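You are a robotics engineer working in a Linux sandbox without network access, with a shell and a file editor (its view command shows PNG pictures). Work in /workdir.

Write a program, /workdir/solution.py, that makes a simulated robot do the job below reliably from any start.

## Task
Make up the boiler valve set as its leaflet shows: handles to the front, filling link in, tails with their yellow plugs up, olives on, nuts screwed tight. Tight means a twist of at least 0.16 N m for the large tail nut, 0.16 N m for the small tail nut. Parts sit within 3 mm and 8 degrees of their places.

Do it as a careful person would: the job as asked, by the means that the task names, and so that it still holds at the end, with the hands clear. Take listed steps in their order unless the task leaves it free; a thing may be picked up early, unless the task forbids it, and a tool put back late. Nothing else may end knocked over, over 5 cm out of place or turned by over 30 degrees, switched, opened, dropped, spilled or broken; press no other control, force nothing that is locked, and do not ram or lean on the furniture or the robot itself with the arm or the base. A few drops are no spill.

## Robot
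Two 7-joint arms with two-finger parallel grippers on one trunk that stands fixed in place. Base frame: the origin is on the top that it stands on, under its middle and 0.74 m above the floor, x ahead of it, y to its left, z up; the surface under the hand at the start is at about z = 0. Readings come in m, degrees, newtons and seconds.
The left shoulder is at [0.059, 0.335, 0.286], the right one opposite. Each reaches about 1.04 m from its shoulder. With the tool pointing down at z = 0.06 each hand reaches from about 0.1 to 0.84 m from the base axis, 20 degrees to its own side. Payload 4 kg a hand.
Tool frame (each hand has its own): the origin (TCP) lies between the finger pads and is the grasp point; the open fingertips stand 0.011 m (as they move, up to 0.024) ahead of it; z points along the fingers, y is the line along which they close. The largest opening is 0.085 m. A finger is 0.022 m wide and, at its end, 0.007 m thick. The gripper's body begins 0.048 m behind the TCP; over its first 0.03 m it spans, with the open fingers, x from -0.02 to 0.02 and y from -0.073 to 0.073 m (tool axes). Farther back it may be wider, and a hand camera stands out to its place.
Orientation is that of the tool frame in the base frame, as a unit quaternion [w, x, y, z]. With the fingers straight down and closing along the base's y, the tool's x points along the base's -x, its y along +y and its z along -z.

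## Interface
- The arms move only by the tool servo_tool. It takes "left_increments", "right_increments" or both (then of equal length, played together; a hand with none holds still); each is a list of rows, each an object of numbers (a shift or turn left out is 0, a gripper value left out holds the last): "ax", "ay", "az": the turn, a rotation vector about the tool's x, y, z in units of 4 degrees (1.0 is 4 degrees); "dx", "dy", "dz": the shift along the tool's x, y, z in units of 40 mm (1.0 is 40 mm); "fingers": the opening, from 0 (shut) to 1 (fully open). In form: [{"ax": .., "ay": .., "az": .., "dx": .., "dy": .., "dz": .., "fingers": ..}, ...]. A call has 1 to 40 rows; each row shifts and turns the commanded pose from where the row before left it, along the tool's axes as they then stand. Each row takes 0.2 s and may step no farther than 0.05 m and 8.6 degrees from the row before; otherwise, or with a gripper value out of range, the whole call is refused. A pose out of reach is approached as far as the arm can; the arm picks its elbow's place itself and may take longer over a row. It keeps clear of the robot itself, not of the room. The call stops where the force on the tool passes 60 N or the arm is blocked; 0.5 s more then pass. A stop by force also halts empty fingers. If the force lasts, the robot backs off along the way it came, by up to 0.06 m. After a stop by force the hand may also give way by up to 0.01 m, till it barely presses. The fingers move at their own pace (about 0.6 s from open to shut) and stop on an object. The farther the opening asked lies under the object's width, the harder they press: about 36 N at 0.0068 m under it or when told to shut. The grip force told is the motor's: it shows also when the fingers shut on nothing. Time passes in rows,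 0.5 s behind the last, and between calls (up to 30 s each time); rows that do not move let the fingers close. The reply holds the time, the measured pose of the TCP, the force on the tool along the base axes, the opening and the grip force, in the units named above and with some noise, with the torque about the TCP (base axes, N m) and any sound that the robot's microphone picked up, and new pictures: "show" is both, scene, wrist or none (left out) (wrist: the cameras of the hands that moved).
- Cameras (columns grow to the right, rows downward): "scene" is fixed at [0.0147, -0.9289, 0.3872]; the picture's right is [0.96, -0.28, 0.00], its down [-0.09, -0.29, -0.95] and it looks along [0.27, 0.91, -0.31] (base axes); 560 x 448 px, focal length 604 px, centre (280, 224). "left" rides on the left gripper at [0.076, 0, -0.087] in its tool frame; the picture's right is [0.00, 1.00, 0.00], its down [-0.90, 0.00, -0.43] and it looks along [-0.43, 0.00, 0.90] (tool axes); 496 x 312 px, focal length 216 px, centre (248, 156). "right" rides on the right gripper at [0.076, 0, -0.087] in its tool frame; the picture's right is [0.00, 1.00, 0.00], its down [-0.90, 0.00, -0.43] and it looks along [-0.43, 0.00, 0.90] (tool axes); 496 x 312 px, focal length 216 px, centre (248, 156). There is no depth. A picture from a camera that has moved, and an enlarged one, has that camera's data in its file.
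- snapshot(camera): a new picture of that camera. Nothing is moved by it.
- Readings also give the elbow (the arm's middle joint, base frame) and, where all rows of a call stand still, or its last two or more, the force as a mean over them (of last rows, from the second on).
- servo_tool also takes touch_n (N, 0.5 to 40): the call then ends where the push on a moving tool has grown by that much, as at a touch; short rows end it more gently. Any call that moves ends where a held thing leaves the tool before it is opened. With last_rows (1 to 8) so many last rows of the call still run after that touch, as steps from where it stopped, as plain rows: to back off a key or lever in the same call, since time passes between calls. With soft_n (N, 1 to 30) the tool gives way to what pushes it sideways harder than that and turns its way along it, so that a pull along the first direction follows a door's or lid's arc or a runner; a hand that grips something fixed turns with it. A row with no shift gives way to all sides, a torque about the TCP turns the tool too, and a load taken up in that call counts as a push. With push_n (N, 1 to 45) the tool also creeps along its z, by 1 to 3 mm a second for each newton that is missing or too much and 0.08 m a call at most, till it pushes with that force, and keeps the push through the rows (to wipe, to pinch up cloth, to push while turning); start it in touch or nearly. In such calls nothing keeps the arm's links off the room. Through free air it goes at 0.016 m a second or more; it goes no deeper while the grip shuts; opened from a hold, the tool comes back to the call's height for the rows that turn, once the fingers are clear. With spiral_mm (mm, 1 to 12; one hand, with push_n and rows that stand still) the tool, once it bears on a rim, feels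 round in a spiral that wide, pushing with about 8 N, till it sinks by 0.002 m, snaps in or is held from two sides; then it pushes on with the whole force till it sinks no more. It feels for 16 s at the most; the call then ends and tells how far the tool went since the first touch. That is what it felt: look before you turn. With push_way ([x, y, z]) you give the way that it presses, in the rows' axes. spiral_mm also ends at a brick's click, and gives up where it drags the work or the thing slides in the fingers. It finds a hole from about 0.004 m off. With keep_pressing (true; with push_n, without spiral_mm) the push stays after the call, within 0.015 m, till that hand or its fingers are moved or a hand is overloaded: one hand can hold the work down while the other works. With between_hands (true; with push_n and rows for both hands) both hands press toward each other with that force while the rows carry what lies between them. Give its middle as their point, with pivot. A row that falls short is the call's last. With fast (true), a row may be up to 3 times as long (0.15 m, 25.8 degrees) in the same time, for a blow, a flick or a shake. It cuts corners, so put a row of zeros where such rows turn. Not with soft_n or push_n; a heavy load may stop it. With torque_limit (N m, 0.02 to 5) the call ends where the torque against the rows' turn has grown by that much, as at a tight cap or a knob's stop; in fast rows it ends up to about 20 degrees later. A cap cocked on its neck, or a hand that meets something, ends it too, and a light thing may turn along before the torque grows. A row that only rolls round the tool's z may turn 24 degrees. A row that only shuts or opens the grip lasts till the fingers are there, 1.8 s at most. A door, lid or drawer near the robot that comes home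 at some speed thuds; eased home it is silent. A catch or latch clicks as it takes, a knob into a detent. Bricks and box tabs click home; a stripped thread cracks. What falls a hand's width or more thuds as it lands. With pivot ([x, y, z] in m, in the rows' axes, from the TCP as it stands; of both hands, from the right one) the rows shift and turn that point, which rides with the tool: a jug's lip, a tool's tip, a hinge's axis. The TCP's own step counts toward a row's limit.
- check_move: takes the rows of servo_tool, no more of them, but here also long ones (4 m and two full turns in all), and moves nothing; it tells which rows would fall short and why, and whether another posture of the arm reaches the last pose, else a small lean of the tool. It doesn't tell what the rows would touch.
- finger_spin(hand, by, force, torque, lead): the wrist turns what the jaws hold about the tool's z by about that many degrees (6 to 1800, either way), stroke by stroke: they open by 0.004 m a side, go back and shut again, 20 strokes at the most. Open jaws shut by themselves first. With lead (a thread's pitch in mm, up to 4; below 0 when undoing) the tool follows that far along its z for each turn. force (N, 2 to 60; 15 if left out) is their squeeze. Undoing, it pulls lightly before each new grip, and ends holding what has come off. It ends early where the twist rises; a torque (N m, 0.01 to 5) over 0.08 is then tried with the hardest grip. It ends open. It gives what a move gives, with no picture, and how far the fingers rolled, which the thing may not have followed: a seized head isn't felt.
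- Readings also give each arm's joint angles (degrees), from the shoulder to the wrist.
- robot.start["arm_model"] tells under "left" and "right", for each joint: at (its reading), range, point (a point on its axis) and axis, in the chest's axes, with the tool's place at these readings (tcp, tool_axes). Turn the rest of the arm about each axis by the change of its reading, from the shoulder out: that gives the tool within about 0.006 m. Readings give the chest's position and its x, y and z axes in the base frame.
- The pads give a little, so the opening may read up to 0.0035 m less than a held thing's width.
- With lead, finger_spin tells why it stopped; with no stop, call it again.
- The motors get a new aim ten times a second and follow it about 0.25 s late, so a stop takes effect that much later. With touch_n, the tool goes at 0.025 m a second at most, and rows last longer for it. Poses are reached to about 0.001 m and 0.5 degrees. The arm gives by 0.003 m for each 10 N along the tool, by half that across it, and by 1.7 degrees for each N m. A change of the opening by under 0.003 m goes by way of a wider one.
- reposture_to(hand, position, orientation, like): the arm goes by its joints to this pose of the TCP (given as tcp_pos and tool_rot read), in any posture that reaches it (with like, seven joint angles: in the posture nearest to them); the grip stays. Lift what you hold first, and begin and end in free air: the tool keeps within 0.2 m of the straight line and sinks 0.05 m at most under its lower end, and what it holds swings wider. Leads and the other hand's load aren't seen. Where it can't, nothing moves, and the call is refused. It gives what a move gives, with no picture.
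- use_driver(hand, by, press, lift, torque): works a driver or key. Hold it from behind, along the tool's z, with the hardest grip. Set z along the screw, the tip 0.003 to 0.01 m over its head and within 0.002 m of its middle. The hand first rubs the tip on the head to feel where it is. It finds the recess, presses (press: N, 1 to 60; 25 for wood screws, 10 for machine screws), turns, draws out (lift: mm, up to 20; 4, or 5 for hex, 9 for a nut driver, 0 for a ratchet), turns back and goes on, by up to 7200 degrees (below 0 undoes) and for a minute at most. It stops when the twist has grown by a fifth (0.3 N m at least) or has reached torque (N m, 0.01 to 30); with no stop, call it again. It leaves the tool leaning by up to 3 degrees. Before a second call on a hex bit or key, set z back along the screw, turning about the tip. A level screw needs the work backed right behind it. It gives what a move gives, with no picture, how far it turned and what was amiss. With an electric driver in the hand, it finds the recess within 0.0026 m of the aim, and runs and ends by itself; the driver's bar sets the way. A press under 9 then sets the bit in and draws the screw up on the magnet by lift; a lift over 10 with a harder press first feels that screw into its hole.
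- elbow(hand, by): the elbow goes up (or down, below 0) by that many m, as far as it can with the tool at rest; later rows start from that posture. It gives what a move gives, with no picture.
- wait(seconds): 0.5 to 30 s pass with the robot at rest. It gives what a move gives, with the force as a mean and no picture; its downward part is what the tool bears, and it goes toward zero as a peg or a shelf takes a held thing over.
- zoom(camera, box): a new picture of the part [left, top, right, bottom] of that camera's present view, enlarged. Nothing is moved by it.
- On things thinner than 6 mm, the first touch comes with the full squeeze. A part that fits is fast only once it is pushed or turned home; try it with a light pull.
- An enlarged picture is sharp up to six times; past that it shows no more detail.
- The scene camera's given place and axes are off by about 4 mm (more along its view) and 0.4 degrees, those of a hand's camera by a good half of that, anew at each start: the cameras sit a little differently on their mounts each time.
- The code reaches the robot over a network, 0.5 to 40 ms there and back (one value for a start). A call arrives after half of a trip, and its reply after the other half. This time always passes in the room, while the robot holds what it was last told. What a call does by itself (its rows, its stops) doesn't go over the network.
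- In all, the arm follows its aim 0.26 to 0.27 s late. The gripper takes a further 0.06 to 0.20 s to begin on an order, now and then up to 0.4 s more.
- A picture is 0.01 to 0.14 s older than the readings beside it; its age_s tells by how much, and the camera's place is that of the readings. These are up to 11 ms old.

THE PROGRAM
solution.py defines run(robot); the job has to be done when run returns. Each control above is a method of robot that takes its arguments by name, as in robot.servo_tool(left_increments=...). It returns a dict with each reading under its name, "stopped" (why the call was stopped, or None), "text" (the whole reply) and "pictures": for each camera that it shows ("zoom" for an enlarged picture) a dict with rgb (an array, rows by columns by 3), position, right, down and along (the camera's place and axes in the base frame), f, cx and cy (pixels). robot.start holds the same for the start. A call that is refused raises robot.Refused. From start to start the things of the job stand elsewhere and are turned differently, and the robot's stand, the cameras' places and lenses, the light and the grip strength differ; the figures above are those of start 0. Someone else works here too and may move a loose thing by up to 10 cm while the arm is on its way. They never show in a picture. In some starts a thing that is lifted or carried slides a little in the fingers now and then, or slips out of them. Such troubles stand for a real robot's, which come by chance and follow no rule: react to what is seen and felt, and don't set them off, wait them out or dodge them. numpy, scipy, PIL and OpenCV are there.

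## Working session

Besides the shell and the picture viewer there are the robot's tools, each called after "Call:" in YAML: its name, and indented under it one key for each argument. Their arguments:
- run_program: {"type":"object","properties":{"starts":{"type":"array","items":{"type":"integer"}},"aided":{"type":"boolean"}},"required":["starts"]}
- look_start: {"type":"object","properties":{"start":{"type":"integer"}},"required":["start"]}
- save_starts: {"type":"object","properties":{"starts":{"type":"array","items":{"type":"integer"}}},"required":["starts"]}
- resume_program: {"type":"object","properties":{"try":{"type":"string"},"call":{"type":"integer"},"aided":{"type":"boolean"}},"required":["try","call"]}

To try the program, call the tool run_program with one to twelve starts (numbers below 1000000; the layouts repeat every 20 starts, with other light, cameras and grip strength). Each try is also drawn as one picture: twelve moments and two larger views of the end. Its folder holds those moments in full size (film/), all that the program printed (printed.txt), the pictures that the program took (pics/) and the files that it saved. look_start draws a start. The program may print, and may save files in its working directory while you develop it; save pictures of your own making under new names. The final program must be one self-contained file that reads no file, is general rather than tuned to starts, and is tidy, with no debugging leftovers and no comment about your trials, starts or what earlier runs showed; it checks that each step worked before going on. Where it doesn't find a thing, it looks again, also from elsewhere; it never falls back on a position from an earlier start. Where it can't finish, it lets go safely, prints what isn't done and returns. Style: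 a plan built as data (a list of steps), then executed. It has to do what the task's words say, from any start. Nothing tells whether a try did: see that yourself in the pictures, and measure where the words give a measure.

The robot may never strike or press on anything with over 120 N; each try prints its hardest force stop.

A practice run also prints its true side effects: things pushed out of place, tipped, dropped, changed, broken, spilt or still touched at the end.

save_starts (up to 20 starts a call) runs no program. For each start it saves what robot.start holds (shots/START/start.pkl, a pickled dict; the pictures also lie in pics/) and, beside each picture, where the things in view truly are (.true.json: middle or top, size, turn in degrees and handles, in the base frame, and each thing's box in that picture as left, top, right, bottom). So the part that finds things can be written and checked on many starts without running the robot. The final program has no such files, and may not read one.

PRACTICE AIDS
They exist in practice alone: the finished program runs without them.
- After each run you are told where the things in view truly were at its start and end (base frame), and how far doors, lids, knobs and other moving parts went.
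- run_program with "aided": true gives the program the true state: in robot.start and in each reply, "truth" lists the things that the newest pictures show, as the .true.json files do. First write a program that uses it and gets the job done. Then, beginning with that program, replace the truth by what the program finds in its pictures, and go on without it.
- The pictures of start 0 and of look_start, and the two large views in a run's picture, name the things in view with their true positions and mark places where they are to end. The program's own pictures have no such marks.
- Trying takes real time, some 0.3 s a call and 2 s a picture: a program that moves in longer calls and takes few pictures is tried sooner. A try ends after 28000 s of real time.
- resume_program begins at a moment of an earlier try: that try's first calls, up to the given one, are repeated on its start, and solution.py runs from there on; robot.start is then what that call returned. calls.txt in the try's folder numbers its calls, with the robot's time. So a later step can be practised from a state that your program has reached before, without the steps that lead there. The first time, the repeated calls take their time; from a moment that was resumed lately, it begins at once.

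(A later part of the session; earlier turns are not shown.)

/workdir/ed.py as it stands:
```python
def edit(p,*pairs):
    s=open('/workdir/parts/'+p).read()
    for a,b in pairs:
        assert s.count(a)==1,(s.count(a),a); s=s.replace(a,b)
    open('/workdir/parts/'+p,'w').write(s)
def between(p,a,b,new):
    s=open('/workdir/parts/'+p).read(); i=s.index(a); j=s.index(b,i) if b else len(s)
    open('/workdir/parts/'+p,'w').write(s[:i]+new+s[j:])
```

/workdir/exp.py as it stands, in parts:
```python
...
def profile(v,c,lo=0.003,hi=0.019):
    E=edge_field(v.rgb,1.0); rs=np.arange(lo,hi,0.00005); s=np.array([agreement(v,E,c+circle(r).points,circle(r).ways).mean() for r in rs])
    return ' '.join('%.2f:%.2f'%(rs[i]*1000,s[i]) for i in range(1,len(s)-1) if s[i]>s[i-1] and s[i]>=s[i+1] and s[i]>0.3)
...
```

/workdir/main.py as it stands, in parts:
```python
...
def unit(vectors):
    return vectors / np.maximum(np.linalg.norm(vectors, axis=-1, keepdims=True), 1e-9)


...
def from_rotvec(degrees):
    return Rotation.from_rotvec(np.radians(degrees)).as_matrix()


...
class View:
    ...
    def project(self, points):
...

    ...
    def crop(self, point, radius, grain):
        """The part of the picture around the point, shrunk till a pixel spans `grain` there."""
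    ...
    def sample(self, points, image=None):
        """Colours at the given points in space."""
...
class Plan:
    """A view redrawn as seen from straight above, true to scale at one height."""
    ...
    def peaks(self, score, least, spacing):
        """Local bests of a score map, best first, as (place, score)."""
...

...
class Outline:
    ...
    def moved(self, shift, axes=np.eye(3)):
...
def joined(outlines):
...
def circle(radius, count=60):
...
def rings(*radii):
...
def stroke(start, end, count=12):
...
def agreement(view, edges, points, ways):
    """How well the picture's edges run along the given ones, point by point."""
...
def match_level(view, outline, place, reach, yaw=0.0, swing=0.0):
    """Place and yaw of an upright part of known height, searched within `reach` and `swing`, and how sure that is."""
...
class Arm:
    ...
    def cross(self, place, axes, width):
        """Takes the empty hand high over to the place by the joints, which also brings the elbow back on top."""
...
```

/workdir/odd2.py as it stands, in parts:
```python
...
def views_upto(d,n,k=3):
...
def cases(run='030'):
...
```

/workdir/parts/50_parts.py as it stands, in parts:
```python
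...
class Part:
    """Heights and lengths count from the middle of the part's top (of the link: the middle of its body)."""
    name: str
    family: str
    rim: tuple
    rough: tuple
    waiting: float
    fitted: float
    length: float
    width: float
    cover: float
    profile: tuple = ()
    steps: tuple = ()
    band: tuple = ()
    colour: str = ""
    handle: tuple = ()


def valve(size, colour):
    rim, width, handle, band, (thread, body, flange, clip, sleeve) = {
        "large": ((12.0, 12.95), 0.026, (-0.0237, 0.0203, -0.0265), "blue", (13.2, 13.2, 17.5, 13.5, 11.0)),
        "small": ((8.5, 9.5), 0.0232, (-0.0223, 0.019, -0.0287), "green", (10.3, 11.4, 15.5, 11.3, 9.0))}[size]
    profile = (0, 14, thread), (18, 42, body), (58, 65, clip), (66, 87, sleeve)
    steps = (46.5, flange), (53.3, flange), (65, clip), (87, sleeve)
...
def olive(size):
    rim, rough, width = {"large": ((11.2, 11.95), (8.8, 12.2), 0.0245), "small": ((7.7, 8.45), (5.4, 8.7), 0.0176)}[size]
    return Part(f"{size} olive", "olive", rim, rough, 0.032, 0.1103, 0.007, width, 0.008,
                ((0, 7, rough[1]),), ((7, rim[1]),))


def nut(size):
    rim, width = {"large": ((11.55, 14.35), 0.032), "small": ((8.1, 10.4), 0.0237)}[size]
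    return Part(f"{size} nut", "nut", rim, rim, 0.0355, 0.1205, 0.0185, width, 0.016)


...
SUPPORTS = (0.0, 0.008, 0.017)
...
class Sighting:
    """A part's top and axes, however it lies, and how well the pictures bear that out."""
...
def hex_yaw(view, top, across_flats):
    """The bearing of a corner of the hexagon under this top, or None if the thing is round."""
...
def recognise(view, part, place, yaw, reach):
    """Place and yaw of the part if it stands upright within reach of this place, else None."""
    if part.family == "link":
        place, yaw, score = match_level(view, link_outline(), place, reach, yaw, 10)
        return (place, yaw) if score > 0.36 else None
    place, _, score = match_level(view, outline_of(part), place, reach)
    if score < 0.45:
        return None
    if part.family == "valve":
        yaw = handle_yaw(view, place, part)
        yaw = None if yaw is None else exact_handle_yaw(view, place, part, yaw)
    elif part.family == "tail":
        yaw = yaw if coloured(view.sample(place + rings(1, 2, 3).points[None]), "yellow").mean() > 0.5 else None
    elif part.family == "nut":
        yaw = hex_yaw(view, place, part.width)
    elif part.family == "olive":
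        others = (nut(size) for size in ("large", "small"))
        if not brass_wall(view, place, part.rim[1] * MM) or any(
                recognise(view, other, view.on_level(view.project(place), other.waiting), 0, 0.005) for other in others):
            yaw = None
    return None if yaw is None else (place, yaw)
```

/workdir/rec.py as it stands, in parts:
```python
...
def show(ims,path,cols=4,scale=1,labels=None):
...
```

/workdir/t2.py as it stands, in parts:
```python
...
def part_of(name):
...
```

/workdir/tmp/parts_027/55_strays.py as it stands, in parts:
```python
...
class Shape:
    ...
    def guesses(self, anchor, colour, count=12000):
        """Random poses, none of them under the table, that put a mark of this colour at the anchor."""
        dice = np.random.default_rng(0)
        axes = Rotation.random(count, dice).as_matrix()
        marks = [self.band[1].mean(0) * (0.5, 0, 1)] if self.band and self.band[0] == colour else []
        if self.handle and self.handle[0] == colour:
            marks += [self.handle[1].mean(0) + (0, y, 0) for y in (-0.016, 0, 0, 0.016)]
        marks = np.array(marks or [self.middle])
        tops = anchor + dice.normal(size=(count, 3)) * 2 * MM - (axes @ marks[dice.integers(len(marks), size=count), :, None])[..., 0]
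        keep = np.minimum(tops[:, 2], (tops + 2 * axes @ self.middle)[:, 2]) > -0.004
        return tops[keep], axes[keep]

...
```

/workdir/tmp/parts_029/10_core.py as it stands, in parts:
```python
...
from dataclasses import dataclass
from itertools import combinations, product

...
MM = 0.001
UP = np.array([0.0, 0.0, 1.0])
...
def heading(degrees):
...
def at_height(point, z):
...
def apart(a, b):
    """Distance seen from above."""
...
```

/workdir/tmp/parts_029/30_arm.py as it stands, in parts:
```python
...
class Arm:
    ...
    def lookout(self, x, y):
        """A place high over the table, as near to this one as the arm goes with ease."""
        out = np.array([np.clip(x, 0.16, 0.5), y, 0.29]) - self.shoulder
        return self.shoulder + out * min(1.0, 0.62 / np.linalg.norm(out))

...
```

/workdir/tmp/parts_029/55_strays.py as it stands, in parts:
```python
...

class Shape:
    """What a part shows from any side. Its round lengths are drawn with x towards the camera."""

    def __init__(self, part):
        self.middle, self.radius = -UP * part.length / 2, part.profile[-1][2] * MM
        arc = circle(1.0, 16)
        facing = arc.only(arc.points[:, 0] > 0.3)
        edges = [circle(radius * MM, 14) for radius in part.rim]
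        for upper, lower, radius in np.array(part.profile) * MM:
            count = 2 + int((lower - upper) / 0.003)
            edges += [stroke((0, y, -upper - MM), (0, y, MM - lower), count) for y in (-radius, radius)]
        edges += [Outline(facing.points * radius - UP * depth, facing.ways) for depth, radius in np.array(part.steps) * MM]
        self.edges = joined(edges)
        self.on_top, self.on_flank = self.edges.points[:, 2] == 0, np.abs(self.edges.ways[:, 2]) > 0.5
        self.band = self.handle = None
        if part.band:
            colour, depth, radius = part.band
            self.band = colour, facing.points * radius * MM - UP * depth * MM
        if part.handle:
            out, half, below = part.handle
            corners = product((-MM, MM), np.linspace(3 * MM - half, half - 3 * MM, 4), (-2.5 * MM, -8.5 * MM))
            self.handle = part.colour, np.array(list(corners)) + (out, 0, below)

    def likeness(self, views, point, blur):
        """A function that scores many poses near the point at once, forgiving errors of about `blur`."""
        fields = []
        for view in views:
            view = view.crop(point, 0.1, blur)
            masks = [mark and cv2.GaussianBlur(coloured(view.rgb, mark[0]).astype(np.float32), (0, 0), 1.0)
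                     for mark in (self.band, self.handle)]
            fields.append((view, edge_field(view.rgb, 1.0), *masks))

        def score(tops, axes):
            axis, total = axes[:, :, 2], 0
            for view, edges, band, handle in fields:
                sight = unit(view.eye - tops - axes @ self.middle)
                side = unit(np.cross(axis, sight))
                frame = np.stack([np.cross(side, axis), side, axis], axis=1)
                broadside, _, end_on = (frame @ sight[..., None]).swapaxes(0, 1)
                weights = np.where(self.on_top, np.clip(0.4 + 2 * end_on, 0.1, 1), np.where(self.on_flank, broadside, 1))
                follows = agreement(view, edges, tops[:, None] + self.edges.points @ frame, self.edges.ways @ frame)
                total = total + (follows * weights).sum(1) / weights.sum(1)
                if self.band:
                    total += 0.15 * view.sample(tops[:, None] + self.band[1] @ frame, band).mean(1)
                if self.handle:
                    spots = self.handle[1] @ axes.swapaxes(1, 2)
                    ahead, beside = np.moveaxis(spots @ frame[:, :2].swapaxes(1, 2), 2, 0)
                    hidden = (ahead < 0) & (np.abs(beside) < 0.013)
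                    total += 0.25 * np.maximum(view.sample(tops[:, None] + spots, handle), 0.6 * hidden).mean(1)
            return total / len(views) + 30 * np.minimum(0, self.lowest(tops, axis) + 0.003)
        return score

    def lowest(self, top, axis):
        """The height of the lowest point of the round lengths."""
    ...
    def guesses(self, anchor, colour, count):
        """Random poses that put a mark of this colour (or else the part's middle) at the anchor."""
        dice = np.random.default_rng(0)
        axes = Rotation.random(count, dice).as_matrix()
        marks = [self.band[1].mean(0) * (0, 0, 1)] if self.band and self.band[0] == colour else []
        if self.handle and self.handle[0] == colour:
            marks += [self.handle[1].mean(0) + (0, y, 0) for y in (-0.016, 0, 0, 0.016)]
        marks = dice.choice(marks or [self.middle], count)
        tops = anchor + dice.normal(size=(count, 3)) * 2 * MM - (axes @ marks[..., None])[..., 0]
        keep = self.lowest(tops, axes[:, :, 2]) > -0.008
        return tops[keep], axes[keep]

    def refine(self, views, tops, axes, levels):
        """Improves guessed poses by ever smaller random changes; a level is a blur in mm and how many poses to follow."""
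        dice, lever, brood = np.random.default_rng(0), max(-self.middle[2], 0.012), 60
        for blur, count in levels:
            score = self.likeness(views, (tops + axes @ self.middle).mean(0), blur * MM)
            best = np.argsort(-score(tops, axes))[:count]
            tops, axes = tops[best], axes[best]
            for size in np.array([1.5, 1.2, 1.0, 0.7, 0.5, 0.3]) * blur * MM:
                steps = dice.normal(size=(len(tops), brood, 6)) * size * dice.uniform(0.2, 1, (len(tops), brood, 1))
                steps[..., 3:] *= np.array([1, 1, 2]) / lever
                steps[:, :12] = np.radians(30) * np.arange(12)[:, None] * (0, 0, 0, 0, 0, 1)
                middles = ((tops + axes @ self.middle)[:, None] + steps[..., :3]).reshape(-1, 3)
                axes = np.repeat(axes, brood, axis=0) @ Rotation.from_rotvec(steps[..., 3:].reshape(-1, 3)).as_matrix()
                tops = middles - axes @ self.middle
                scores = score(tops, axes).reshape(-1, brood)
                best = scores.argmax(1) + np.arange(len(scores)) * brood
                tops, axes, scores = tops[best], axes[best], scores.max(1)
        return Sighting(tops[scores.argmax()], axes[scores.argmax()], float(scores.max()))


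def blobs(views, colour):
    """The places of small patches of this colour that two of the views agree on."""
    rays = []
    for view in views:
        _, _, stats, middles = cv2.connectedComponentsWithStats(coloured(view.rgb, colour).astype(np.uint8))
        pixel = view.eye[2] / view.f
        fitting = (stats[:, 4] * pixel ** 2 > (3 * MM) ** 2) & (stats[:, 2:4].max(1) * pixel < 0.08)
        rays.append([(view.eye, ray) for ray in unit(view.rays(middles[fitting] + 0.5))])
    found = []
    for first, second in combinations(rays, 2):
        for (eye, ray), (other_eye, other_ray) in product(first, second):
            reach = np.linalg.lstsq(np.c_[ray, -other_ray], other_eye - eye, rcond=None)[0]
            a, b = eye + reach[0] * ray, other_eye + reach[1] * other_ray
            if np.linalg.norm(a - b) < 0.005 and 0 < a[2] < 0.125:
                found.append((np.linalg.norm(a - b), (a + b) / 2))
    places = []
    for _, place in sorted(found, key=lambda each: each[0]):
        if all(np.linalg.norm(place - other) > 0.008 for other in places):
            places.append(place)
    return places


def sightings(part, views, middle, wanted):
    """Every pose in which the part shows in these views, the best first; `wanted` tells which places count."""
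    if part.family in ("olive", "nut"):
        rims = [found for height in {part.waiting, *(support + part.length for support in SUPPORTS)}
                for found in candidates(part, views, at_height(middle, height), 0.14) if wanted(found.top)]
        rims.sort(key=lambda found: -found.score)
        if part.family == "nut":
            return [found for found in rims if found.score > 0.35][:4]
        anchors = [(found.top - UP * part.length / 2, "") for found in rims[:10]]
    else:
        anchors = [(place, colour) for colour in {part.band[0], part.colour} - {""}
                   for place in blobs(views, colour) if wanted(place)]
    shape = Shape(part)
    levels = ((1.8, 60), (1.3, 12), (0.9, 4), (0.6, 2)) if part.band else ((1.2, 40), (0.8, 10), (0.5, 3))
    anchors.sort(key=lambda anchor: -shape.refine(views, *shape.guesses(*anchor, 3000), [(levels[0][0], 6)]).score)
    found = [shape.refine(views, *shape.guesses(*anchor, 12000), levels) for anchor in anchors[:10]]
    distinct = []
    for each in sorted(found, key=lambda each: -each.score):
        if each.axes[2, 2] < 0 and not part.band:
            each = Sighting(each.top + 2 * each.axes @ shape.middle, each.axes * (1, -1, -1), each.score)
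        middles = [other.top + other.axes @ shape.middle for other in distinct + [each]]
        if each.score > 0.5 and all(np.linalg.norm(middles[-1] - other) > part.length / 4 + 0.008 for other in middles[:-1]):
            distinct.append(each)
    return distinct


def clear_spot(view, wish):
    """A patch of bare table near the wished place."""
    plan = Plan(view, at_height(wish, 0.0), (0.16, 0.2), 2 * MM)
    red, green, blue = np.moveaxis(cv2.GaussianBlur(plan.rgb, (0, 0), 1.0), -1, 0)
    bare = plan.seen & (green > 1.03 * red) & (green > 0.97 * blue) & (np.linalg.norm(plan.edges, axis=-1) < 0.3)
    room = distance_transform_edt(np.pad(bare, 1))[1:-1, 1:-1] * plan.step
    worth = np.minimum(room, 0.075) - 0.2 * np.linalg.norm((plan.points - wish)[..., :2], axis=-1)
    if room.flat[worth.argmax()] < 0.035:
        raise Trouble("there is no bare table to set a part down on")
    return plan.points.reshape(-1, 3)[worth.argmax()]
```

View /workdir/tmp/a.png

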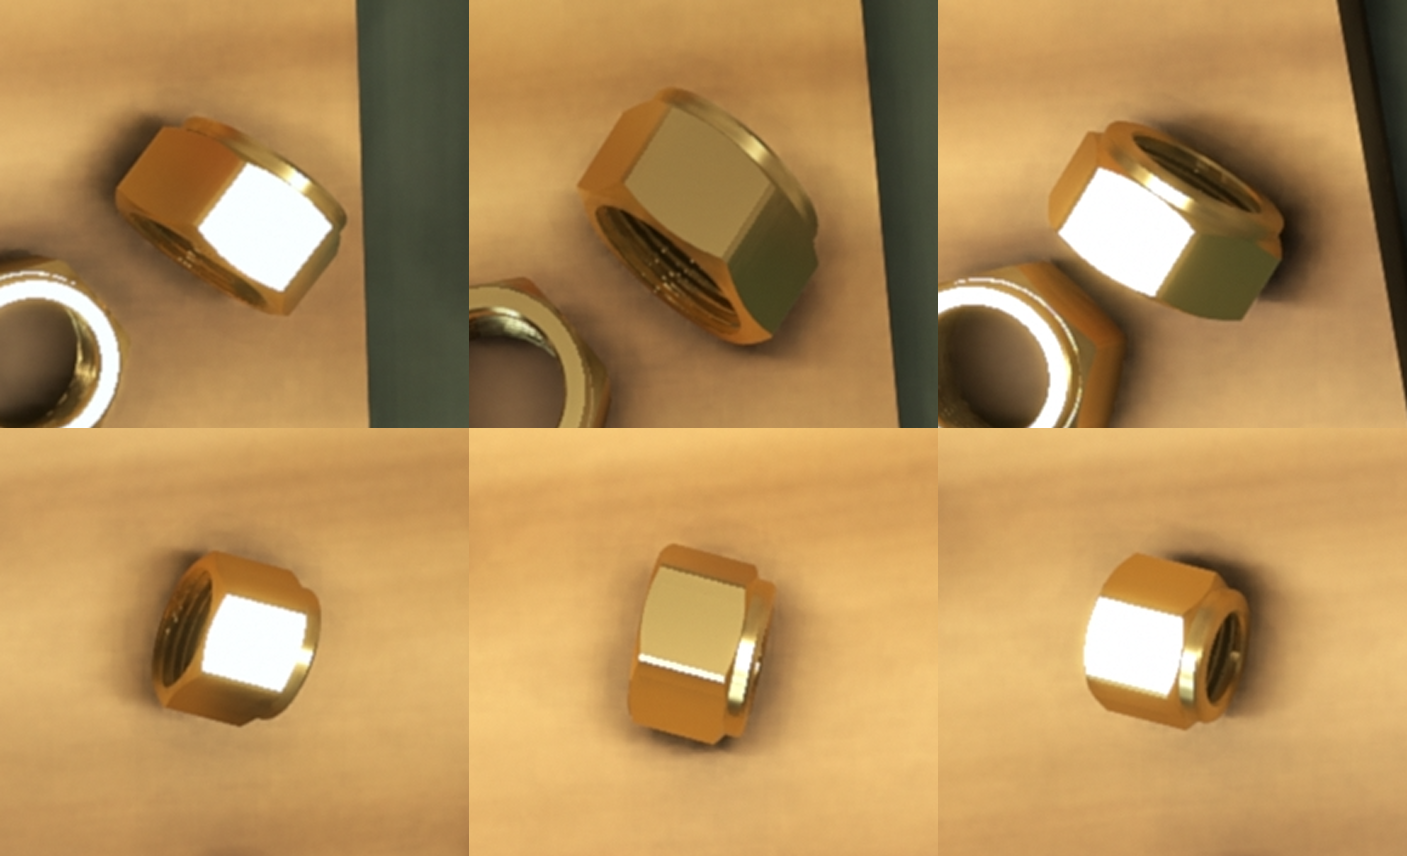

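```bash
cd /workdir; cat > tmp/e1.py <<'E'
import sys; sys.path.insert(0,'/workdir')
from ed import *
edit('50_parts.py',
('''    handle: tuple = ()

''','''    handle: tuple = ()
    foot_rim: tuple = ()

    @property
    def tall(self):
        return self.family in ("valve", "tail")

'''),
('''                ((0, 7, rough[1]),), ((7, rim[1]),))''','''                ((0, 7, rough[1]),), ((7, rim[1]),), ("brass", 3.5, rough[1]))'''),
('''    rim, width = {"large": ((11.55, 14.35), 0.032), "small": ((8.1, 10.4), 0.0237)}[size]
    return Part(f"{size} nut", "nut", rim, rim, 0.0355, 0.1205, 0.0185, width, 0.016)''',
'''    rim, foot_rim, width = {"large": ((11.55, 14.35), (13.3, 15.65), 0.032), "small": ((8.1, 10.4), (10.1, 11.55), 0.0237)}[size]
    return Part(f"{size} nut", "nut", rim, rim, 0.0355, 0.1205, 0.0185, width, 0.016,
                ((-0.5, 3.5, rim[1] + 0.4),), band=("brass", 9, foot_rim[1]), foot_rim=foot_rim)'''),
('''        yaw = hex_yaw(view, place, part.width)
''','''        upside_down = match_level(view, rings(*part.foot_rim), place, 3 * MM)[2] > score
        yaw = None if upside_down else hex_yaw(view, place, part.width)
'''))
edit('55_strays.py',
('''        edges = [circle(radius * MM, 14) for radius in part.rim]
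''','''        edges = [circle(radius * MM, 14) for radius in part.rim]
        edges += [circle(radius * MM, 14).moved(-UP * part.length) for radius in part.foot_rim]
        in_rims = np.arange(14 * len(edges))
'''),
('''        self.on_top, self.on_flank = self.edges.points[:, 2] == 0, np.abs(self.edges.ways[:, 2]) > 0.5
        self.band = self.handle = None
        if part.band:
            colour, depth, radius = part.band
            self.band = colour, facing.points * radius * MM - UP * depth * MM
''','''        self.on_flank = np.abs(self.edges.ways[:, 2]) > 0.5
        self.on_top, self.on_foot = (np.isin(np.arange(len(self.on_flank)), rim) for rim in (in_rims[:28], in_rims[28:]))
        colour, depth, radius = part.band
        self.band, self.handle = (colour, facing.points * radius * MM - UP * depth * MM), None
        self.flats = nut_flats(part) if part.family == "nut" else None
'''),
('''                weights = np.where(self.on_top, np.clip(0.4 + 2 * end_on, 0.1, 1), np.where(self.on_flank, broadside, 1))
                follows = agreement(view, edges, tops[:, None] + self.edges.points @ frame, self.edges.ways @ frame)
                total = total + (follows * weights).sum(1) / weights.sum(1)
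                if self.band:
                    total += 0.15 * view.sample(tops[:, None] + self.band[1] @ frame, band).mean(1)
''','''                on_top = np.clip(4 * end_on, 0, 1) if self.flats else np.clip(0.4 + 2 * end_on, 0.1, 1)
                weights = np.select([self.on_top, self.on_foot, self.on_flank], [on_top, np.clip(-4 * end_on, 0, 1), broadside], 1)
                points, ways = self.edges.points @ frame, self.edges.ways @ frame
                if self.flats:
                    outline, faces = self.flats
                    points = np.hstack([points, outline.points @ axes.swapaxes(1, 2)])
                    ways = np.hstack([ways, outline.ways @ axes.swapaxes(1, 2)])
                    shown = np.einsum("efk,njk,nj->nef", faces, axes, sight, optimize=True).max(2)
                    weights = np.hstack([weights, np.clip(4 * shown, 0, 1)])
                follows = agreement(view, edges, tops[:, None] + points, ways)
                total = total + (follows * weights).sum(1) / weights.sum(1)
                total += 0.15 * view.sample(tops[:, None] + self.band[1] @ frame, band).mean(1)
'''),
('''class Shape:
''','''def nut_flats(part):
    """The edges round a nut's flats, and for each point the normals of the two faces that meet there."""
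    edges, faces = [], []
    for angle in range(0, 360, 60):
        corner, flat = heading(angle) * (part.width / np.sqrt(3) - 0.2 * MM), heading(angle + 30)
        edges.append(stroke(corner - UP * 5.5 * MM, corner - UP * 16 * MM, 5))
        faces += [(flat, heading(angle - 30))] * 5
        for depth, end in ((3.4 * MM, UP), (18.1 * MM, -UP)):
            middle, half = flat * part.width / 2 - UP * depth, heading(angle + 120) * part.width / 6
            edges.append(stroke(middle - half, middle + half, 3))
            faces += [(flat, end)] * 3
    return joined(edges), np.array(faces)


class Shape:
'''),
('''        marks = [self.band[1].mean(0) * (0, 0, 1)] if self.band and self.band[0] == colour else []
''','''        marks = [self.band[1].mean(0) * (0, 0, 1)] if self.band[0] == colour else []
'''),
("mark of this colour (or else the part's middle) at","mark of this colour at"),
("dice.choice(marks or [self.middle], count)","dice.choice(marks, count)"),
('''    def refine(self''','''    def resting(self, anchor, count):
        """Random poses near the anchor, most of them such as a small part comes to rest in."""
        dice = np.random.default_rng(0)
        tilts = np.where(dice.random(count) < 0.8, dice.choice([0, 90, 90, 90, 180], count), dice.uniform(0, 180, count))
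        axes = Rotation.from_euler("ZX", np.c_[dice.uniform(0, 360, count), tilts], degrees=True).as_matrix()
        tops = anchor + dice.normal(size=(count, 3)) * 3.5 * MM - axes @ self.middle
        tops[:, 2] += dice.choice([*SUPPORTS, SUPPORTS[-1], 0.024], count) - self.lowest(tops, axes[:, :, 2])
        return tops, axes

    def refine(self'''))
between('55_strays.py','def sightings(','def clear_spot','''def knots(views, middle):
    """The places where edges of many directions crowd together, as they do at a small part."""
    plans = [Plan(view, at_height(middle, 0.02), 0.15, MM) for view in views]
    crowds = [cv2.GaussianBlur(np.linalg.norm(plan.edges, axis=-1), (0, 0), 8)
              - np.linalg.norm(cv2.GaussianBlur(plan.edges, (0, 0), 8), axis=-1) for plan in plans]
    return [place for place, _ in plans[0].peaks(np.sort(crowds, axis=0)[-2], 0.06, 0.01)]


def sightings(part, views, middle, wanted):
    """Every pose in which the part shows in these views, the best first; `wanted` tells which places count."""
    shape = Shape(part)
    if part.tall:
        levels = (1.8, 60), (1.3, 12), (0.9, 4), (0.6, 2)
        starts = [partial(shape.guesses, place, colour) for colour in {part.band[0], part.colour} - {""}
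                  for place in blobs(views, colour) if wanted(place)]
    else:
        levels = (1.3, 40), (0.9, 10), (0.6, 3)
        starts = [partial(shape.resting, place) for place in knots(views, middle) if wanted(place)]
    starts.sort(key=lambda start: -shape.refine(views, *start(3000), [(levels[0][0], 6)]).score)
    distinct = []
    for each in sorted((shape.refine(views, *start(12000), levels) for start in starts[:10]), key=lambda each: -each.score):
        middles = [other.top + other.axes @ shape.middle for other in distinct + [each]]
        if each.score > 0.5 and all(np.linalg.norm(middles[-1] - other) > part.length / 4 + 0.008 for other in middles[:-1]):
            distinct.append(each)
    return distinct


''')
edit('10_core.py',("from itertools","from functools import partial\nfrom itertools"))
edit('30_arm.py',("0.62 / np","0.57 / np"))
E
python3 tmp/e1.py; python3 build.py; cat > t10.py <<'E'
from odd2 import *
import time,sys
SM=[nut('large'),nut('small'),olive('large'),olive('small')]
if sys.argv[1]=='close':
  for d,t,p,wide,close in cases():
    if p.family=='link' or t['centre'][2]<0: continue
    c=np.array(t['centre']); out=[]; t0=time.time()
    for q in SM:
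        sh=Shape(q); s=sh.refine(close,*sh.resting(c,8000),((1.2,30),(0.8,10),(0.5,3),(0.3,2)))
        out.append(('*' if q==p else ' ')+f"{s.score:.2f}/{s.tilt:3.0f}")
        if q==p: e=(s.top+s.axes@sh.middle-c)*1000
    print(d,p.name,t['tilt'],int(c[2]*1000),*out,e,'%.0fs'%(time.time()-t0))
else:
  for d in sorted(glob.glob('runs/030_start*')):
    W=[l.split(' ',2) for l in open(d+'/dbg.txt') if l.startswith('WIDE')]
    if len(W)<2: continue
    views=views_upto(d,int(W[1][1])); mid=np.array(ast.literal_eval(W[1][2])); T={(t['name'],tuple(t['centre'])):t for v in views for t in v.truth}.values()
    K=knots(views,mid); print(d[-7:],len(K),'knots; missed:',[(t['name'],t['centre']) for t in T if t['name'][-3:] in('nut','ive') and min(apart(k,t['centre']) for k in K)>0.008])
    for q in SM:
        t0=time.time(); out=[]
        for s in sightings(q,views,mid,lambda p:True):
            c=s.top+s.axes@Shape(q).middle; t=min(T,key=lambda t:apart(t['centre'],c)); ok=apart(t['centre'],c)<0.005 and t['name'][-3:] in('nut','ive')
            out.append(f"{s.score:.2f}/{s.tilt:.0f}"+((f"*{t['tilt']}" if part_of(t['name'])==q else '='+t['name'][0]+t['name'].split()[-1][0]) if ok else '?'))
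        print('  ',q.name,*out,'%.0fs'%(time.time()-t0))
E
export OMP_NUM_THREADS=1; python3 t10.py close > tmp/o1.txt & python3 t10.py wide > tmp/o2.txt; wait; cat tmp/o1.txt tmp/o2.txt
```

```text
_start0 large olive 180 21  0.42/ 18  0.63/177 *0.90/174  0.60/154 [ 0.63 -1.2  -0.94] 3s
_start0 small olive 0 29  0.27/ 24  0.45/  2  0.58/151 *0.94/  4 [ 0.36 -0.03 -0.35] 3s
_start0 small olive 180 21  0.35/ 97  0.42/ 11  0.53/166 *0.86/177 [ 0.39 -0.36 -1.09] 3s
_start0 large olive 180 4  0.27/  9  0.38/152 *0.61/  9  0.43/ 17 [ 0.71 -0.63 -0.94] 3s
start15 large olive 180 21  0.38/  8  0.59/172 *0.82/  3  0.44/  9 [ 0.48 -0.12 -2.1 ] 3s
start15 small olive 0 21  0.33/ 38  0.41/  3  0.47/168 *0.82/  3 [ 0.59 -0.22 -1.31] 3s
start15 small olive 180 21  0.34/ 93  0.42/ 19  0.53/153 *0.82/  1 [ 0.27 -0.23 -1.71] 3s
start18 large olive 180 21  0.43/ 19  0.62/173 *0.85/  3  0.60/173 [ 0.35 -0.27 -3.02] 3s
start18 small olive 0 29  0.32/ 44  0.45/  6  0.59/157 *0.93/  2 [-0.14  0.1  -0.25] 3s
start18 small olive 0 29  0.29/  9  0.46/  9  0.58/156 *0.92/  1 [ 0.16 -0.32 -0.05] 3s
start18 large olive 45 28  0.46/172  0.43/168 *0.76/178  0.58/167 [ -5.6   -1.46 -12.98] 3s
start18 large nut 90 33 *0.53/ 90  0.37/ 10  0.51/152  0.46/174 [ 0.29 -0.76  0.75] 3s
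start18 small nut 90 29  0.34/177 *0.56/ 92  0.46/176  0.49/168 [ 0.28 -0.3   0.53] 3s
_start3 large olive 180 21  0.42/ 13  0.63/173 *0.87/172  0.63/162 [-0.78  0.27  0.23] 3s
_start3 small olive 0 21  0.34/ 54  0.46/ 15  0.53/170 *0.81/ 14 [-0.7   0.59 -0.95] 3s
_start3 small olive 0 21  0.36/ 92  0.44/ 16  0.54/152 *0.79/171 [-0.51 -0.41 -1.09] 3s
_start3 small nut 0 26  0.42/ 20 *0.58/ 16  0.61/ 10  0.70/  4 [-0.48 -2.5  -1.05] 3s
_start6 large olive 90 30  0.29/175  0.31/174 *0.52/ 88  0.56/ 85 [ 0.33 -0.15 -0.18] 3s
_start6 small olive 0 21  0.46/ 96  0.48/ 21  0.47/168 *0.82/  1 [ 0.21  0.13 -2.39] 3s
_start6 small olive 180 4  0.16/ 88  0.23/ 10  0.48/163 *0.81/179 [-0.04 -0.01 -0.64] 3s
_start6 large olive 0 4  0.22/  6  0.45/174 *0.84/177  0.48/176 [ 0.2  -0.27  2.99] 3s
_start6 large nut 180 26 *0.65/179  0.47/159  0.62/167  0.47/163 [-0.3   0.21  0.66] 3s
_start6 small nut 180 26  0.41/162 *0.66/179  0.71/173  0.59/161 [-0.14 -0.71  0.5 ] 3s
_start6 small nut 168 28  0.39/157 *0.57/166  0.60/155  0.64/164 [ 2.51 -1.13 -0.05] 3s
_start9 large olive 180 4  0.17/ 10  0.40/ 19 *0.82/  3  0.47/  6 [ 0.46 -0.22 -0.35] 3s
_start9 small olive 180 21  0.29/ 34  0.43/ 20  0.53/162 *0.86/  4 [ 0.02 -0.6  -0.65] 3s
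_start9 small olive 0 4  0.27/ 90  0.28/ 90  0.33/ 89 *0.34/171 [-8.9   1.49  2.09] 3s
_start9 large olive 0 4  0.24/ 70  0.37/150 *0.66/166  0.57/150 [-0.02 -0.31  2.71] 3s
_start0 30 knots; missed: [('large tail olive', [0.204, -0.42, 0.021]), ('small tail olive', [0.175, -0.322, 0.021]), ('large tail olive', [0.121, -0.404, 0.004])]
   large nut 0.70/7? 0.68/5*0 0.53/6? 0.52/15? 0.52/13=sn 0.50/11=lo 23s
   small nut 0.74/9*0 0.68/173? 0.68/168? 0.67/164? 0.67/172=ln 0.66/12*0 0.58/168=lo 0.52/3? 0.51/13=so 22s
   large olive 0.90/168? 0.89/168? 0.88/172=ln 0.86/7? 0.84/171=sn 0.77/173=sn 0.76/161*180 0.69/150=so 0.67/153? 0.64/170? 6s
   small olive 0.89/176=sn 0.88/176? 0.84/12=sn 0.79/27*0 0.79/174? 0.75/165? 0.70/177? 0.70/176? 0.67/156? 0.63/172=lo 6s
start15 26 knots; missed: [('large tail olive', [0.263, -0.438, 0.021]), ('small tail olive', [0.239, -0.356, 0.021]), ('large tail olive', [-0.12, -0.775, -0.727])]
   large nut 0.70/3*0 0.67/4? 0.53/13? 0.52/6? 0.51/15=sn 21s
   small nut 0.69/166? 0.67/174? 0.66/13*0 0.66/3*0 0.63/174=ln 0.62/163? 0.53/178=lo 0.51/8? 0.51/30? 20s
   large olive 0.91/171? 0.90/171? 0.83/177? 0.82/173=ln 0.75/175=sn 0.73/166=sn 0.71/175? 0.70/178? 0.67/165? 0.65/150? 6s
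   small olive 0.90/172? 0.88/174? 0.82/18=sn 0.82/173=sn 0.71/170? 0.70/154? 0.67/17*0 0.63/161=ln 0.60/161? 0.56/177? 6s
start18 28 knots; missed: [('large tail nut', [0.346, -0.353, 0.033])]
   large nut 0.65/2? 0.61/173=lo 0.53/12? 0.51/3=sn 0.51/89*90 21s
   small nut 0.70/164? 0.68/2*0 0.62/131=lo 0.60/172? 0.55/175=lo 0.53/90*90 0.50/18=so 21s
   large olive 0.89/166? 0.78/163*45 0.77/18? 0.73/169=sn 0.72/155=so 0.71/157=so 0.70/150*180 0.66/158? 0.60/167=sn 6s
   small olive 0.79/11*0 0.79/23*0 0.79/4=sn 0.72/156? 0.69/156=lo 0.66/171=sn 0.63/158? 0.60/170=lo 0.57/160? 6s
_start3 29 knots; missed: [('large tail olive', [0.267, -0.464, 0.021]), ('small tail olive', [0.289, -0.368, 0.021]), ('large tail nut', [0.353, -0.444, 0.026])]
   large nut 0.67/3*0 0.63/4? 0.55/15=lo 0.53/20? 21s
   small nut 0.68/160? 0.67/10=lo 0.65/11*0 0.64/170=ln 0.60/169? 0.60/2*0 0.53/19? 0.53/31? 0.53/175=lo 20s
   large olive 0.89/166? 0.87/172*0 0.84/173? 0.81/174=ln 0.75/171=sn 0.71/154*180 0.70/176=sn 0.65/166? 0.65/156? 6s
   small olive 0.90/167? 0.86/173? 0.82/173=sn 0.78/23=sn 0.76/155? 0.69/171? 0.66/153*0 0.66/166? 0.64/150=ln 0.54/144? 6s
_start6 25 knots; missed: [('large tail olive', [0.254, -0.523, 0.03]), ('large tail olive', [0.178, -0.408, 0.004]), ('large tail nut', [0.364, -0.555, 0.026])]
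   large nut 0.68/174*180 0.65/10? 0.55/12? 0.54/15? 0.51/13=sn 21s
   small nut 0.68/161? 0.68/156? 0.60/167*180 0.60/167? 0.57/167*168 0.54/145=ln 0.54/16? 20s
   large olive 0.89/170? 0.89/172? 0.80/173? 0.75/167=sn 0.72/159=sn 0.70/141? 0.67/157? 0.55/141=so 6s
   small olive 0.89/170? 0.72/159=sn 0.70/155=sn 0.69/171? 0.69/170? 0.66/13*0 0.62/154*180 0.60/162? 0.59/160? 0.59/156? 6s
_start9 25 knots; missed: [('large tail olive', [0.099, -0.435, 0.004]), ('small tail olive', [0.234, -0.298, 0.021]), ('small tail olive', [0.099, -0.355, 0.004]), ('large tail olive', [0.043, -0.39, 0.004]), ('small tail nut', [0.3, -0.306, 0.026])]
   large nut 0.72/4? 0.70/4*0 0.56/14? 0.55/5? 20s
   small nut 0.72/165? 0.70/174? 0.70/2*0 0.69/14*0 0.65/169? 0.61/174=ln 0.53/15? 0.52/4? 20s
   large olive 0.94/171? 0.93/170? 0.88/176=ln 0.85/178? 0.77/170=sn 0.73/178? 0.73/176? 0.70/154? 0.66/165? 6s
   small olive 0.92/172? 0.91/178? 0.85/176=sn 0.83/13=sn 0.78/177? 0.76/22? 0.66/147? 0.66/155? 0.65/173? 5s
```

```bash
cd /workdir; cat > t11.py <<'E'
from odd2 import *
ims=[]
def overlay(v,sh,s,scale=2):
    im=cv2.resize(np.clip(v.rgb,0,255).astype(np.uint8),None,fx=scale,fy=scale,interpolation=cv2.INTER_CUBIC)
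    axis=s.axes[:,2]; sight=unit(v.eye-s.top); side=unit(np.cross(axis,sight)); fr=np.stack([np.cross(side,axis),side,axis]); eo=sight@axis
    keep=np.where(sh.on_top,eo>0,np.where(sh.on_foot,eo<0,True)); P=[s.top+sh.edges.points[keep]@fr]
    if sh.flats: o,f=sh.flats; P.append(s.top+o.points[(f@(s.axes.T@sight)).max(1)>0]@s.axes.T)
    for u in v.project(np.vstack(P))*scale: cv2.circle(im,(int(u[0]),int(u[1])),2,(0,0,255),-1)
    return im
if __name__=='__main__':
  for d,t,p,wide,close in cases():
    if p.family=='nut' and t['tilt'] in(90,0) or p.name=='large nut':
        c=np.array(t['centre']); sh=Shape(p); s=sh.refine(close,*sh.resting(c,8000),((1.2,30),(0.8,10),(0.5,3),(0.3,2)))
        for v in close: ims.append(overlay(v,sh,s)[100:524,280:712])
  show(ims,'tmp/a.png',6,0.6)
E
OMP_NUM_THREADS=1 python3 t11.py
```

```text
(no output)
```

View /workdir/tmp/a.png

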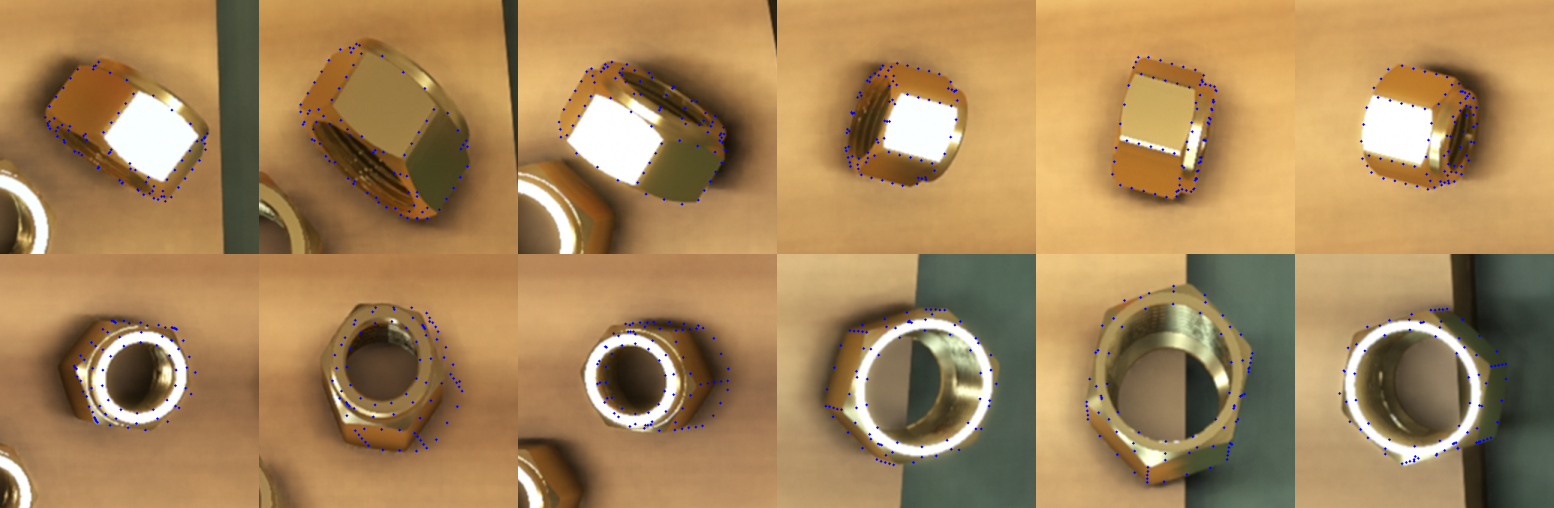

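```bash
cd /workdir; cat > tmp/e1.py <<'E'
import sys; sys.path.insert(0,'/workdir')
from ed import *
between('55_strays.py','    def resting(self','def blobs','''    def resting(self, places, count, tilts=(0, 90, 180)):
        """Random poses at these places in which a small part rests on something level."""
        dice = np.random.default_rng(0)
        axes = Rotation.from_euler("ZX", np.c_[dice.uniform(0, 360, count), dice.choice(tilts, count)], degrees=True).as_matrix()
        tops = dice.choice(places, count) + dice.normal(size=(count, 3)) * 2 * MM - axes @ self.middle
        tops[:, 2] += dice.choice(self.floors, count) - self.lowest(tops, axes[:, :, 2])
        return tops, axes

    def refine(self, views, tops, axes, levels, free=(1, 1, 1, 1, 1, 1)):
        """Improves guessed poses by ever smaller random shifts and turns (along and about the base's axes, as far as
        they are `free`); a level is a blur in mm and how many poses to follow."""
        dice, lever, brood = np.random.default_rng(0), max(-self.middle[2], 0.012), 60
        for blur, count in levels:
            score = self.likeness(views, (tops + axes @ self.middle).mean(0), blur * MM)
            best = np.argsort(-score(tops, axes))[:count]
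            tops, axes = tops[best], axes[best]
            for size in np.array([1.5, 1.2, 1.0, 0.7, 0.5, 0.3]) * blur * MM:
                steps = dice.normal(size=(len(tops), brood, 6)) * size * dice.uniform(0.2, 1, (len(tops), brood, 1)) * free
                steps[..., 3:] /= lever
                if all(free):
                    steps[..., 3:] += axes[:, None, :, 2] * dice.normal(size=(len(tops), brood, 1)) * size / lever * 2
                    steps[:, :12, 3:] = axes[:, None, :, 2] * np.radians(30) * np.arange(12)[:, None]
                    steps[:, :12, :3] = 0
                steps[:, 0] = 0
                middles = ((tops + axes @ self.middle)[:, None] + steps[..., :3]).reshape(-1, 3)
                axes = Rotation.from_rotvec(steps[..., 3:].reshape(-1, 3)).as_matrix() @ np.repeat(axes, brood, axis=0)
                tops = middles - axes @ self.middle
                scores = score(tops, axes).reshape(-1, brood)
                best = scores.argmax(1) + np.arange(len(scores)) * brood
                tops, axes, scores = tops[best], axes[best], scores.max(1)
        return Sighting(tops[scores.argmax()], axes[scores.argmax()], float(scores.max()))


''')
edit('55_strays.py',('''        self.flats = nut_flats(part) if part.family == "nut" else None
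''','''        self.flats = nut_flats(part) if part.family == "nut" else None
        self.floors = sorted({*SUPPORTS, part.waiting - part.length})
'''),("view.crop(point, 0.1, blur)","view.crop(point, 0.15, blur)"))
edit('50_parts.py',("((-0.5, 3.5, rim[1] + 0.4),)","((-0.5, 3.5, rim[1] + 0.4), (12, 14, width / 2 / MM))"))
E
python3 tmp/e1.py; python3 - <<'E'
import sys; sys.path.insert(0,'/workdir')
from ed import *
edit('50_parts.py',("((-0.5, 3.5, rim[1] + 0.4), (12, 14, width / 2 / MM))","((-0.5, 3.5, rim[1] + 0.4),)"))
edit('55_strays.py',("-UP * part.length / 2, part.profile[-1][2] * MM","-UP * part.length / 2, part.profile[-1][2] * MM if part.tall else part.width / 2"))
E
python3 build.py; cat > t10.py <<'E'
from odd2 import *
import time,sys
SM=[nut('large'),nut('small'),olive('large'),olive('small')]
LEVEL=(1,1,0,0,0,1)
C=[x for x in cases() if x[2].family!='link' and x[1]['centre'][2]>0]
for d,t,p,wide,close in C[int(sys.argv[1])::2]:
    c=np.array(t['centre']); out=[]; t0=time.time()
    for q in SM:
        sh=Shape(q); s=max((sh.refine(close,*sh.resting([c+0.002],1500,[tilt]),((1.0,10),(0.6,4),(0.35,2)),LEVEL) for tilt in (0,90,180)),key=lambda s:s.score)
        out.append(('*' if q==p else ' ')+f"{s.score:.2f}/{s.tilt:3.0f}")
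        if q==p:
            e=(s.top+s.axes@sh.middle-c)*1000
            f=sh.refine(close,*sh.resting([c+0.002],5000,range(180)),((1.2,30),(0.8,10),(0.5,3),(0.35,2))); g=sh.refine(close,s.top[None],s.axes[None],((1,1),(0.6,1),(0.35,1)))
    print(d[-2:],p.name,t['tilt'],int(c[2]*1000),*out,np.round(e,1),f'free {f.score:.2f}/{f.tilt:.0f} {g.score:.2f}/{g.tilt:.0f}','%.0fs'%(time.time()-t0))
E
export OMP_NUM_THREADS=1; python3 t10.py 0 > tmp/o1.txt & python3 t10.py 1 > tmp/o2.txt; wait; cat tmp/o1.txt tmp/o2.txt | sort -k2,3
```

```text
18 large nut 90 33 *0.53/ 90  0.31/180  0.38/180  0.35/180 [ 0.2 -0.6  0. ] free 0.55/90 0.55/90 5s
t6 large nut 180 26 *0.64/180  0.38/  0  0.61/180  0.37/180 [-0.3  0.1  0.3] free 0.65/177 0.65/177 4s
15 large olive 180 21  0.37/  0  0.55/180 *0.85/180  0.48/180 [ 0.1 -0.1 -0.5] free 0.82/4 0.81/169 4s
18 large olive 180 21  0.42/  0  0.57/180 *0.89/180  0.59/180 [-0.  -0.2 -0.5] free 0.85/3 0.89/176 4s
18 large olive 45 28  0.44/180  0.40/180 *0.63/180  0.50/180 [ -5.4  -1.3 -16.5] free 0.78/47 0.77/178 4s
t0 large olive 180 21  0.42/  0  0.60/180 *0.91/180  0.54/180 [ 0.2 -0.8 -0.5] free 0.91/178 0.90/174 4s
t0 large olive 180 4  0.27/  0  0.31/  0 *0.64/180  0.45/180 [ 0.6 -0.7 -0.5] free 0.63/11 0.64/163 4s
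t3 large olive 180 21  0.38/  0  0.56/180 *0.90/180  0.60/180 [-0.6 -0.1 -0.5] free 0.89/175 0.89/175 4s
t6 large olive 0 4  0.21/180  0.36/180 *0.78/180  0.45/180 [ 0.2 -0.4 -0.5] free 0.85/175 0.82/171 3s
t6 large olive 90 30  0.29/180  0.30/ 90 *0.50/ 90  0.52/ 90 [-0.1  0.1 -0.8] free 0.48/88 0.52/89 3s
t9 large olive 0 4  0.22/ 90  0.27/ 90 *0.61/180  0.40/180 [-1.   0.  -0.5] free 0.67/167 0.63/170 3s
t9 large olive 180 4  0.16/180  0.31/180 *0.81/  0  0.50/180 [ 0.2 -0.1 -0.5] free 0.84/170 0.79/8 3s
18 small nut 90 29  0.34/180 *0.56/ 90  0.42/180  0.38/180 [ 0.2 -0.5 -0.1] free 0.42/156 0.57/91 5s
t3 small nut 0 26  0.38/  0 *0.67/  0  0.60/  0  0.70/180 [-0.5  0.3  0.2] free 0.66/3 0.60/12 4s
t6 small nut 168 28  0.39/  0 *0.53/180  0.50/  0  0.65/180 [ 2.1  0.8 -1.8] free 0.58/167 0.58/168 4s
t6 small nut 180 26  0.38/180 *0.65/180  0.62/  0  0.47/180 [ 0.  -0.7  0.2] free 0.66/178 0.66/179 4s
15 small olive 0 21  0.30/ 90  0.41/  0  0.44/180 *0.81/  0 [ 0.6 -0.1 -0.5] free 0.82/6 0.81/9 4s
15 small olive 180 21  0.30/ 90  0.40/  0  0.44/180 *0.82/180 [ 0.  -0.3 -0.5] free 0.82/3 0.78/167 4s
18 small olive 0 29  0.29/ 90  0.45/  0  0.55/180 *0.91/  0 [-0.   0.1 -0.5] free 0.92/2 0.92/3 4s
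18 small olive 0 29  0.30/ 90  0.45/  0  0.55/180 *0.90/  0 [ 0.1 -0.3 -0.5] free 0.91/2 0.91/1 4s
t0 small olive 0 29  0.31/ 90  0.46/  0  0.50/180 *0.92/  0 [ 0.3 -0.2 -0.5] free 0.93/5 0.92/2 4s
t0 small olive 180 21  0.28/ 90  0.40/  0  0.48/180 *0.82/180 [ 0.4 -0.8 -0.5] free 0.86/174 0.84/173 4s
t3 small olive 0 21  0.28/ 90  0.40/  0  0.43/180 *0.81/180 [-0.9  0.2 -0.5] free 0.82/173 0.82/172 4s
t3 small olive 0 21  0.30/180  0.41/  0  0.48/180 *0.84/180 [-0.6  0.  -0.5] free 0.82/15 0.84/173 4s
t6 small olive 0 21  0.30/ 90  0.45/  0  0.45/180 *0.81/  0 [ 0.1  0.2 -0.5] free 0.82/3 0.82/2 4s
t6 small olive 180 4  0.14/ 90  0.21/180  0.42/180 *0.80/  0 [ 0.  -0.3 -0.5] free 0.81/177 0.79/3 4s
t9 small olive 0 4  0.24/ 90  0.26/ 90  0.32/ 90 *0.38/180 [ 0.1 -0.1 -0.5] free 0.38/58 0.40/169 3s
t9 small olive 180 21  0.28/ 90  0.41/  0  0.43/180 *0.86/  0 [ 0.2 -0.5 -0.5] free 0.87/5 0.86/2 3s
```

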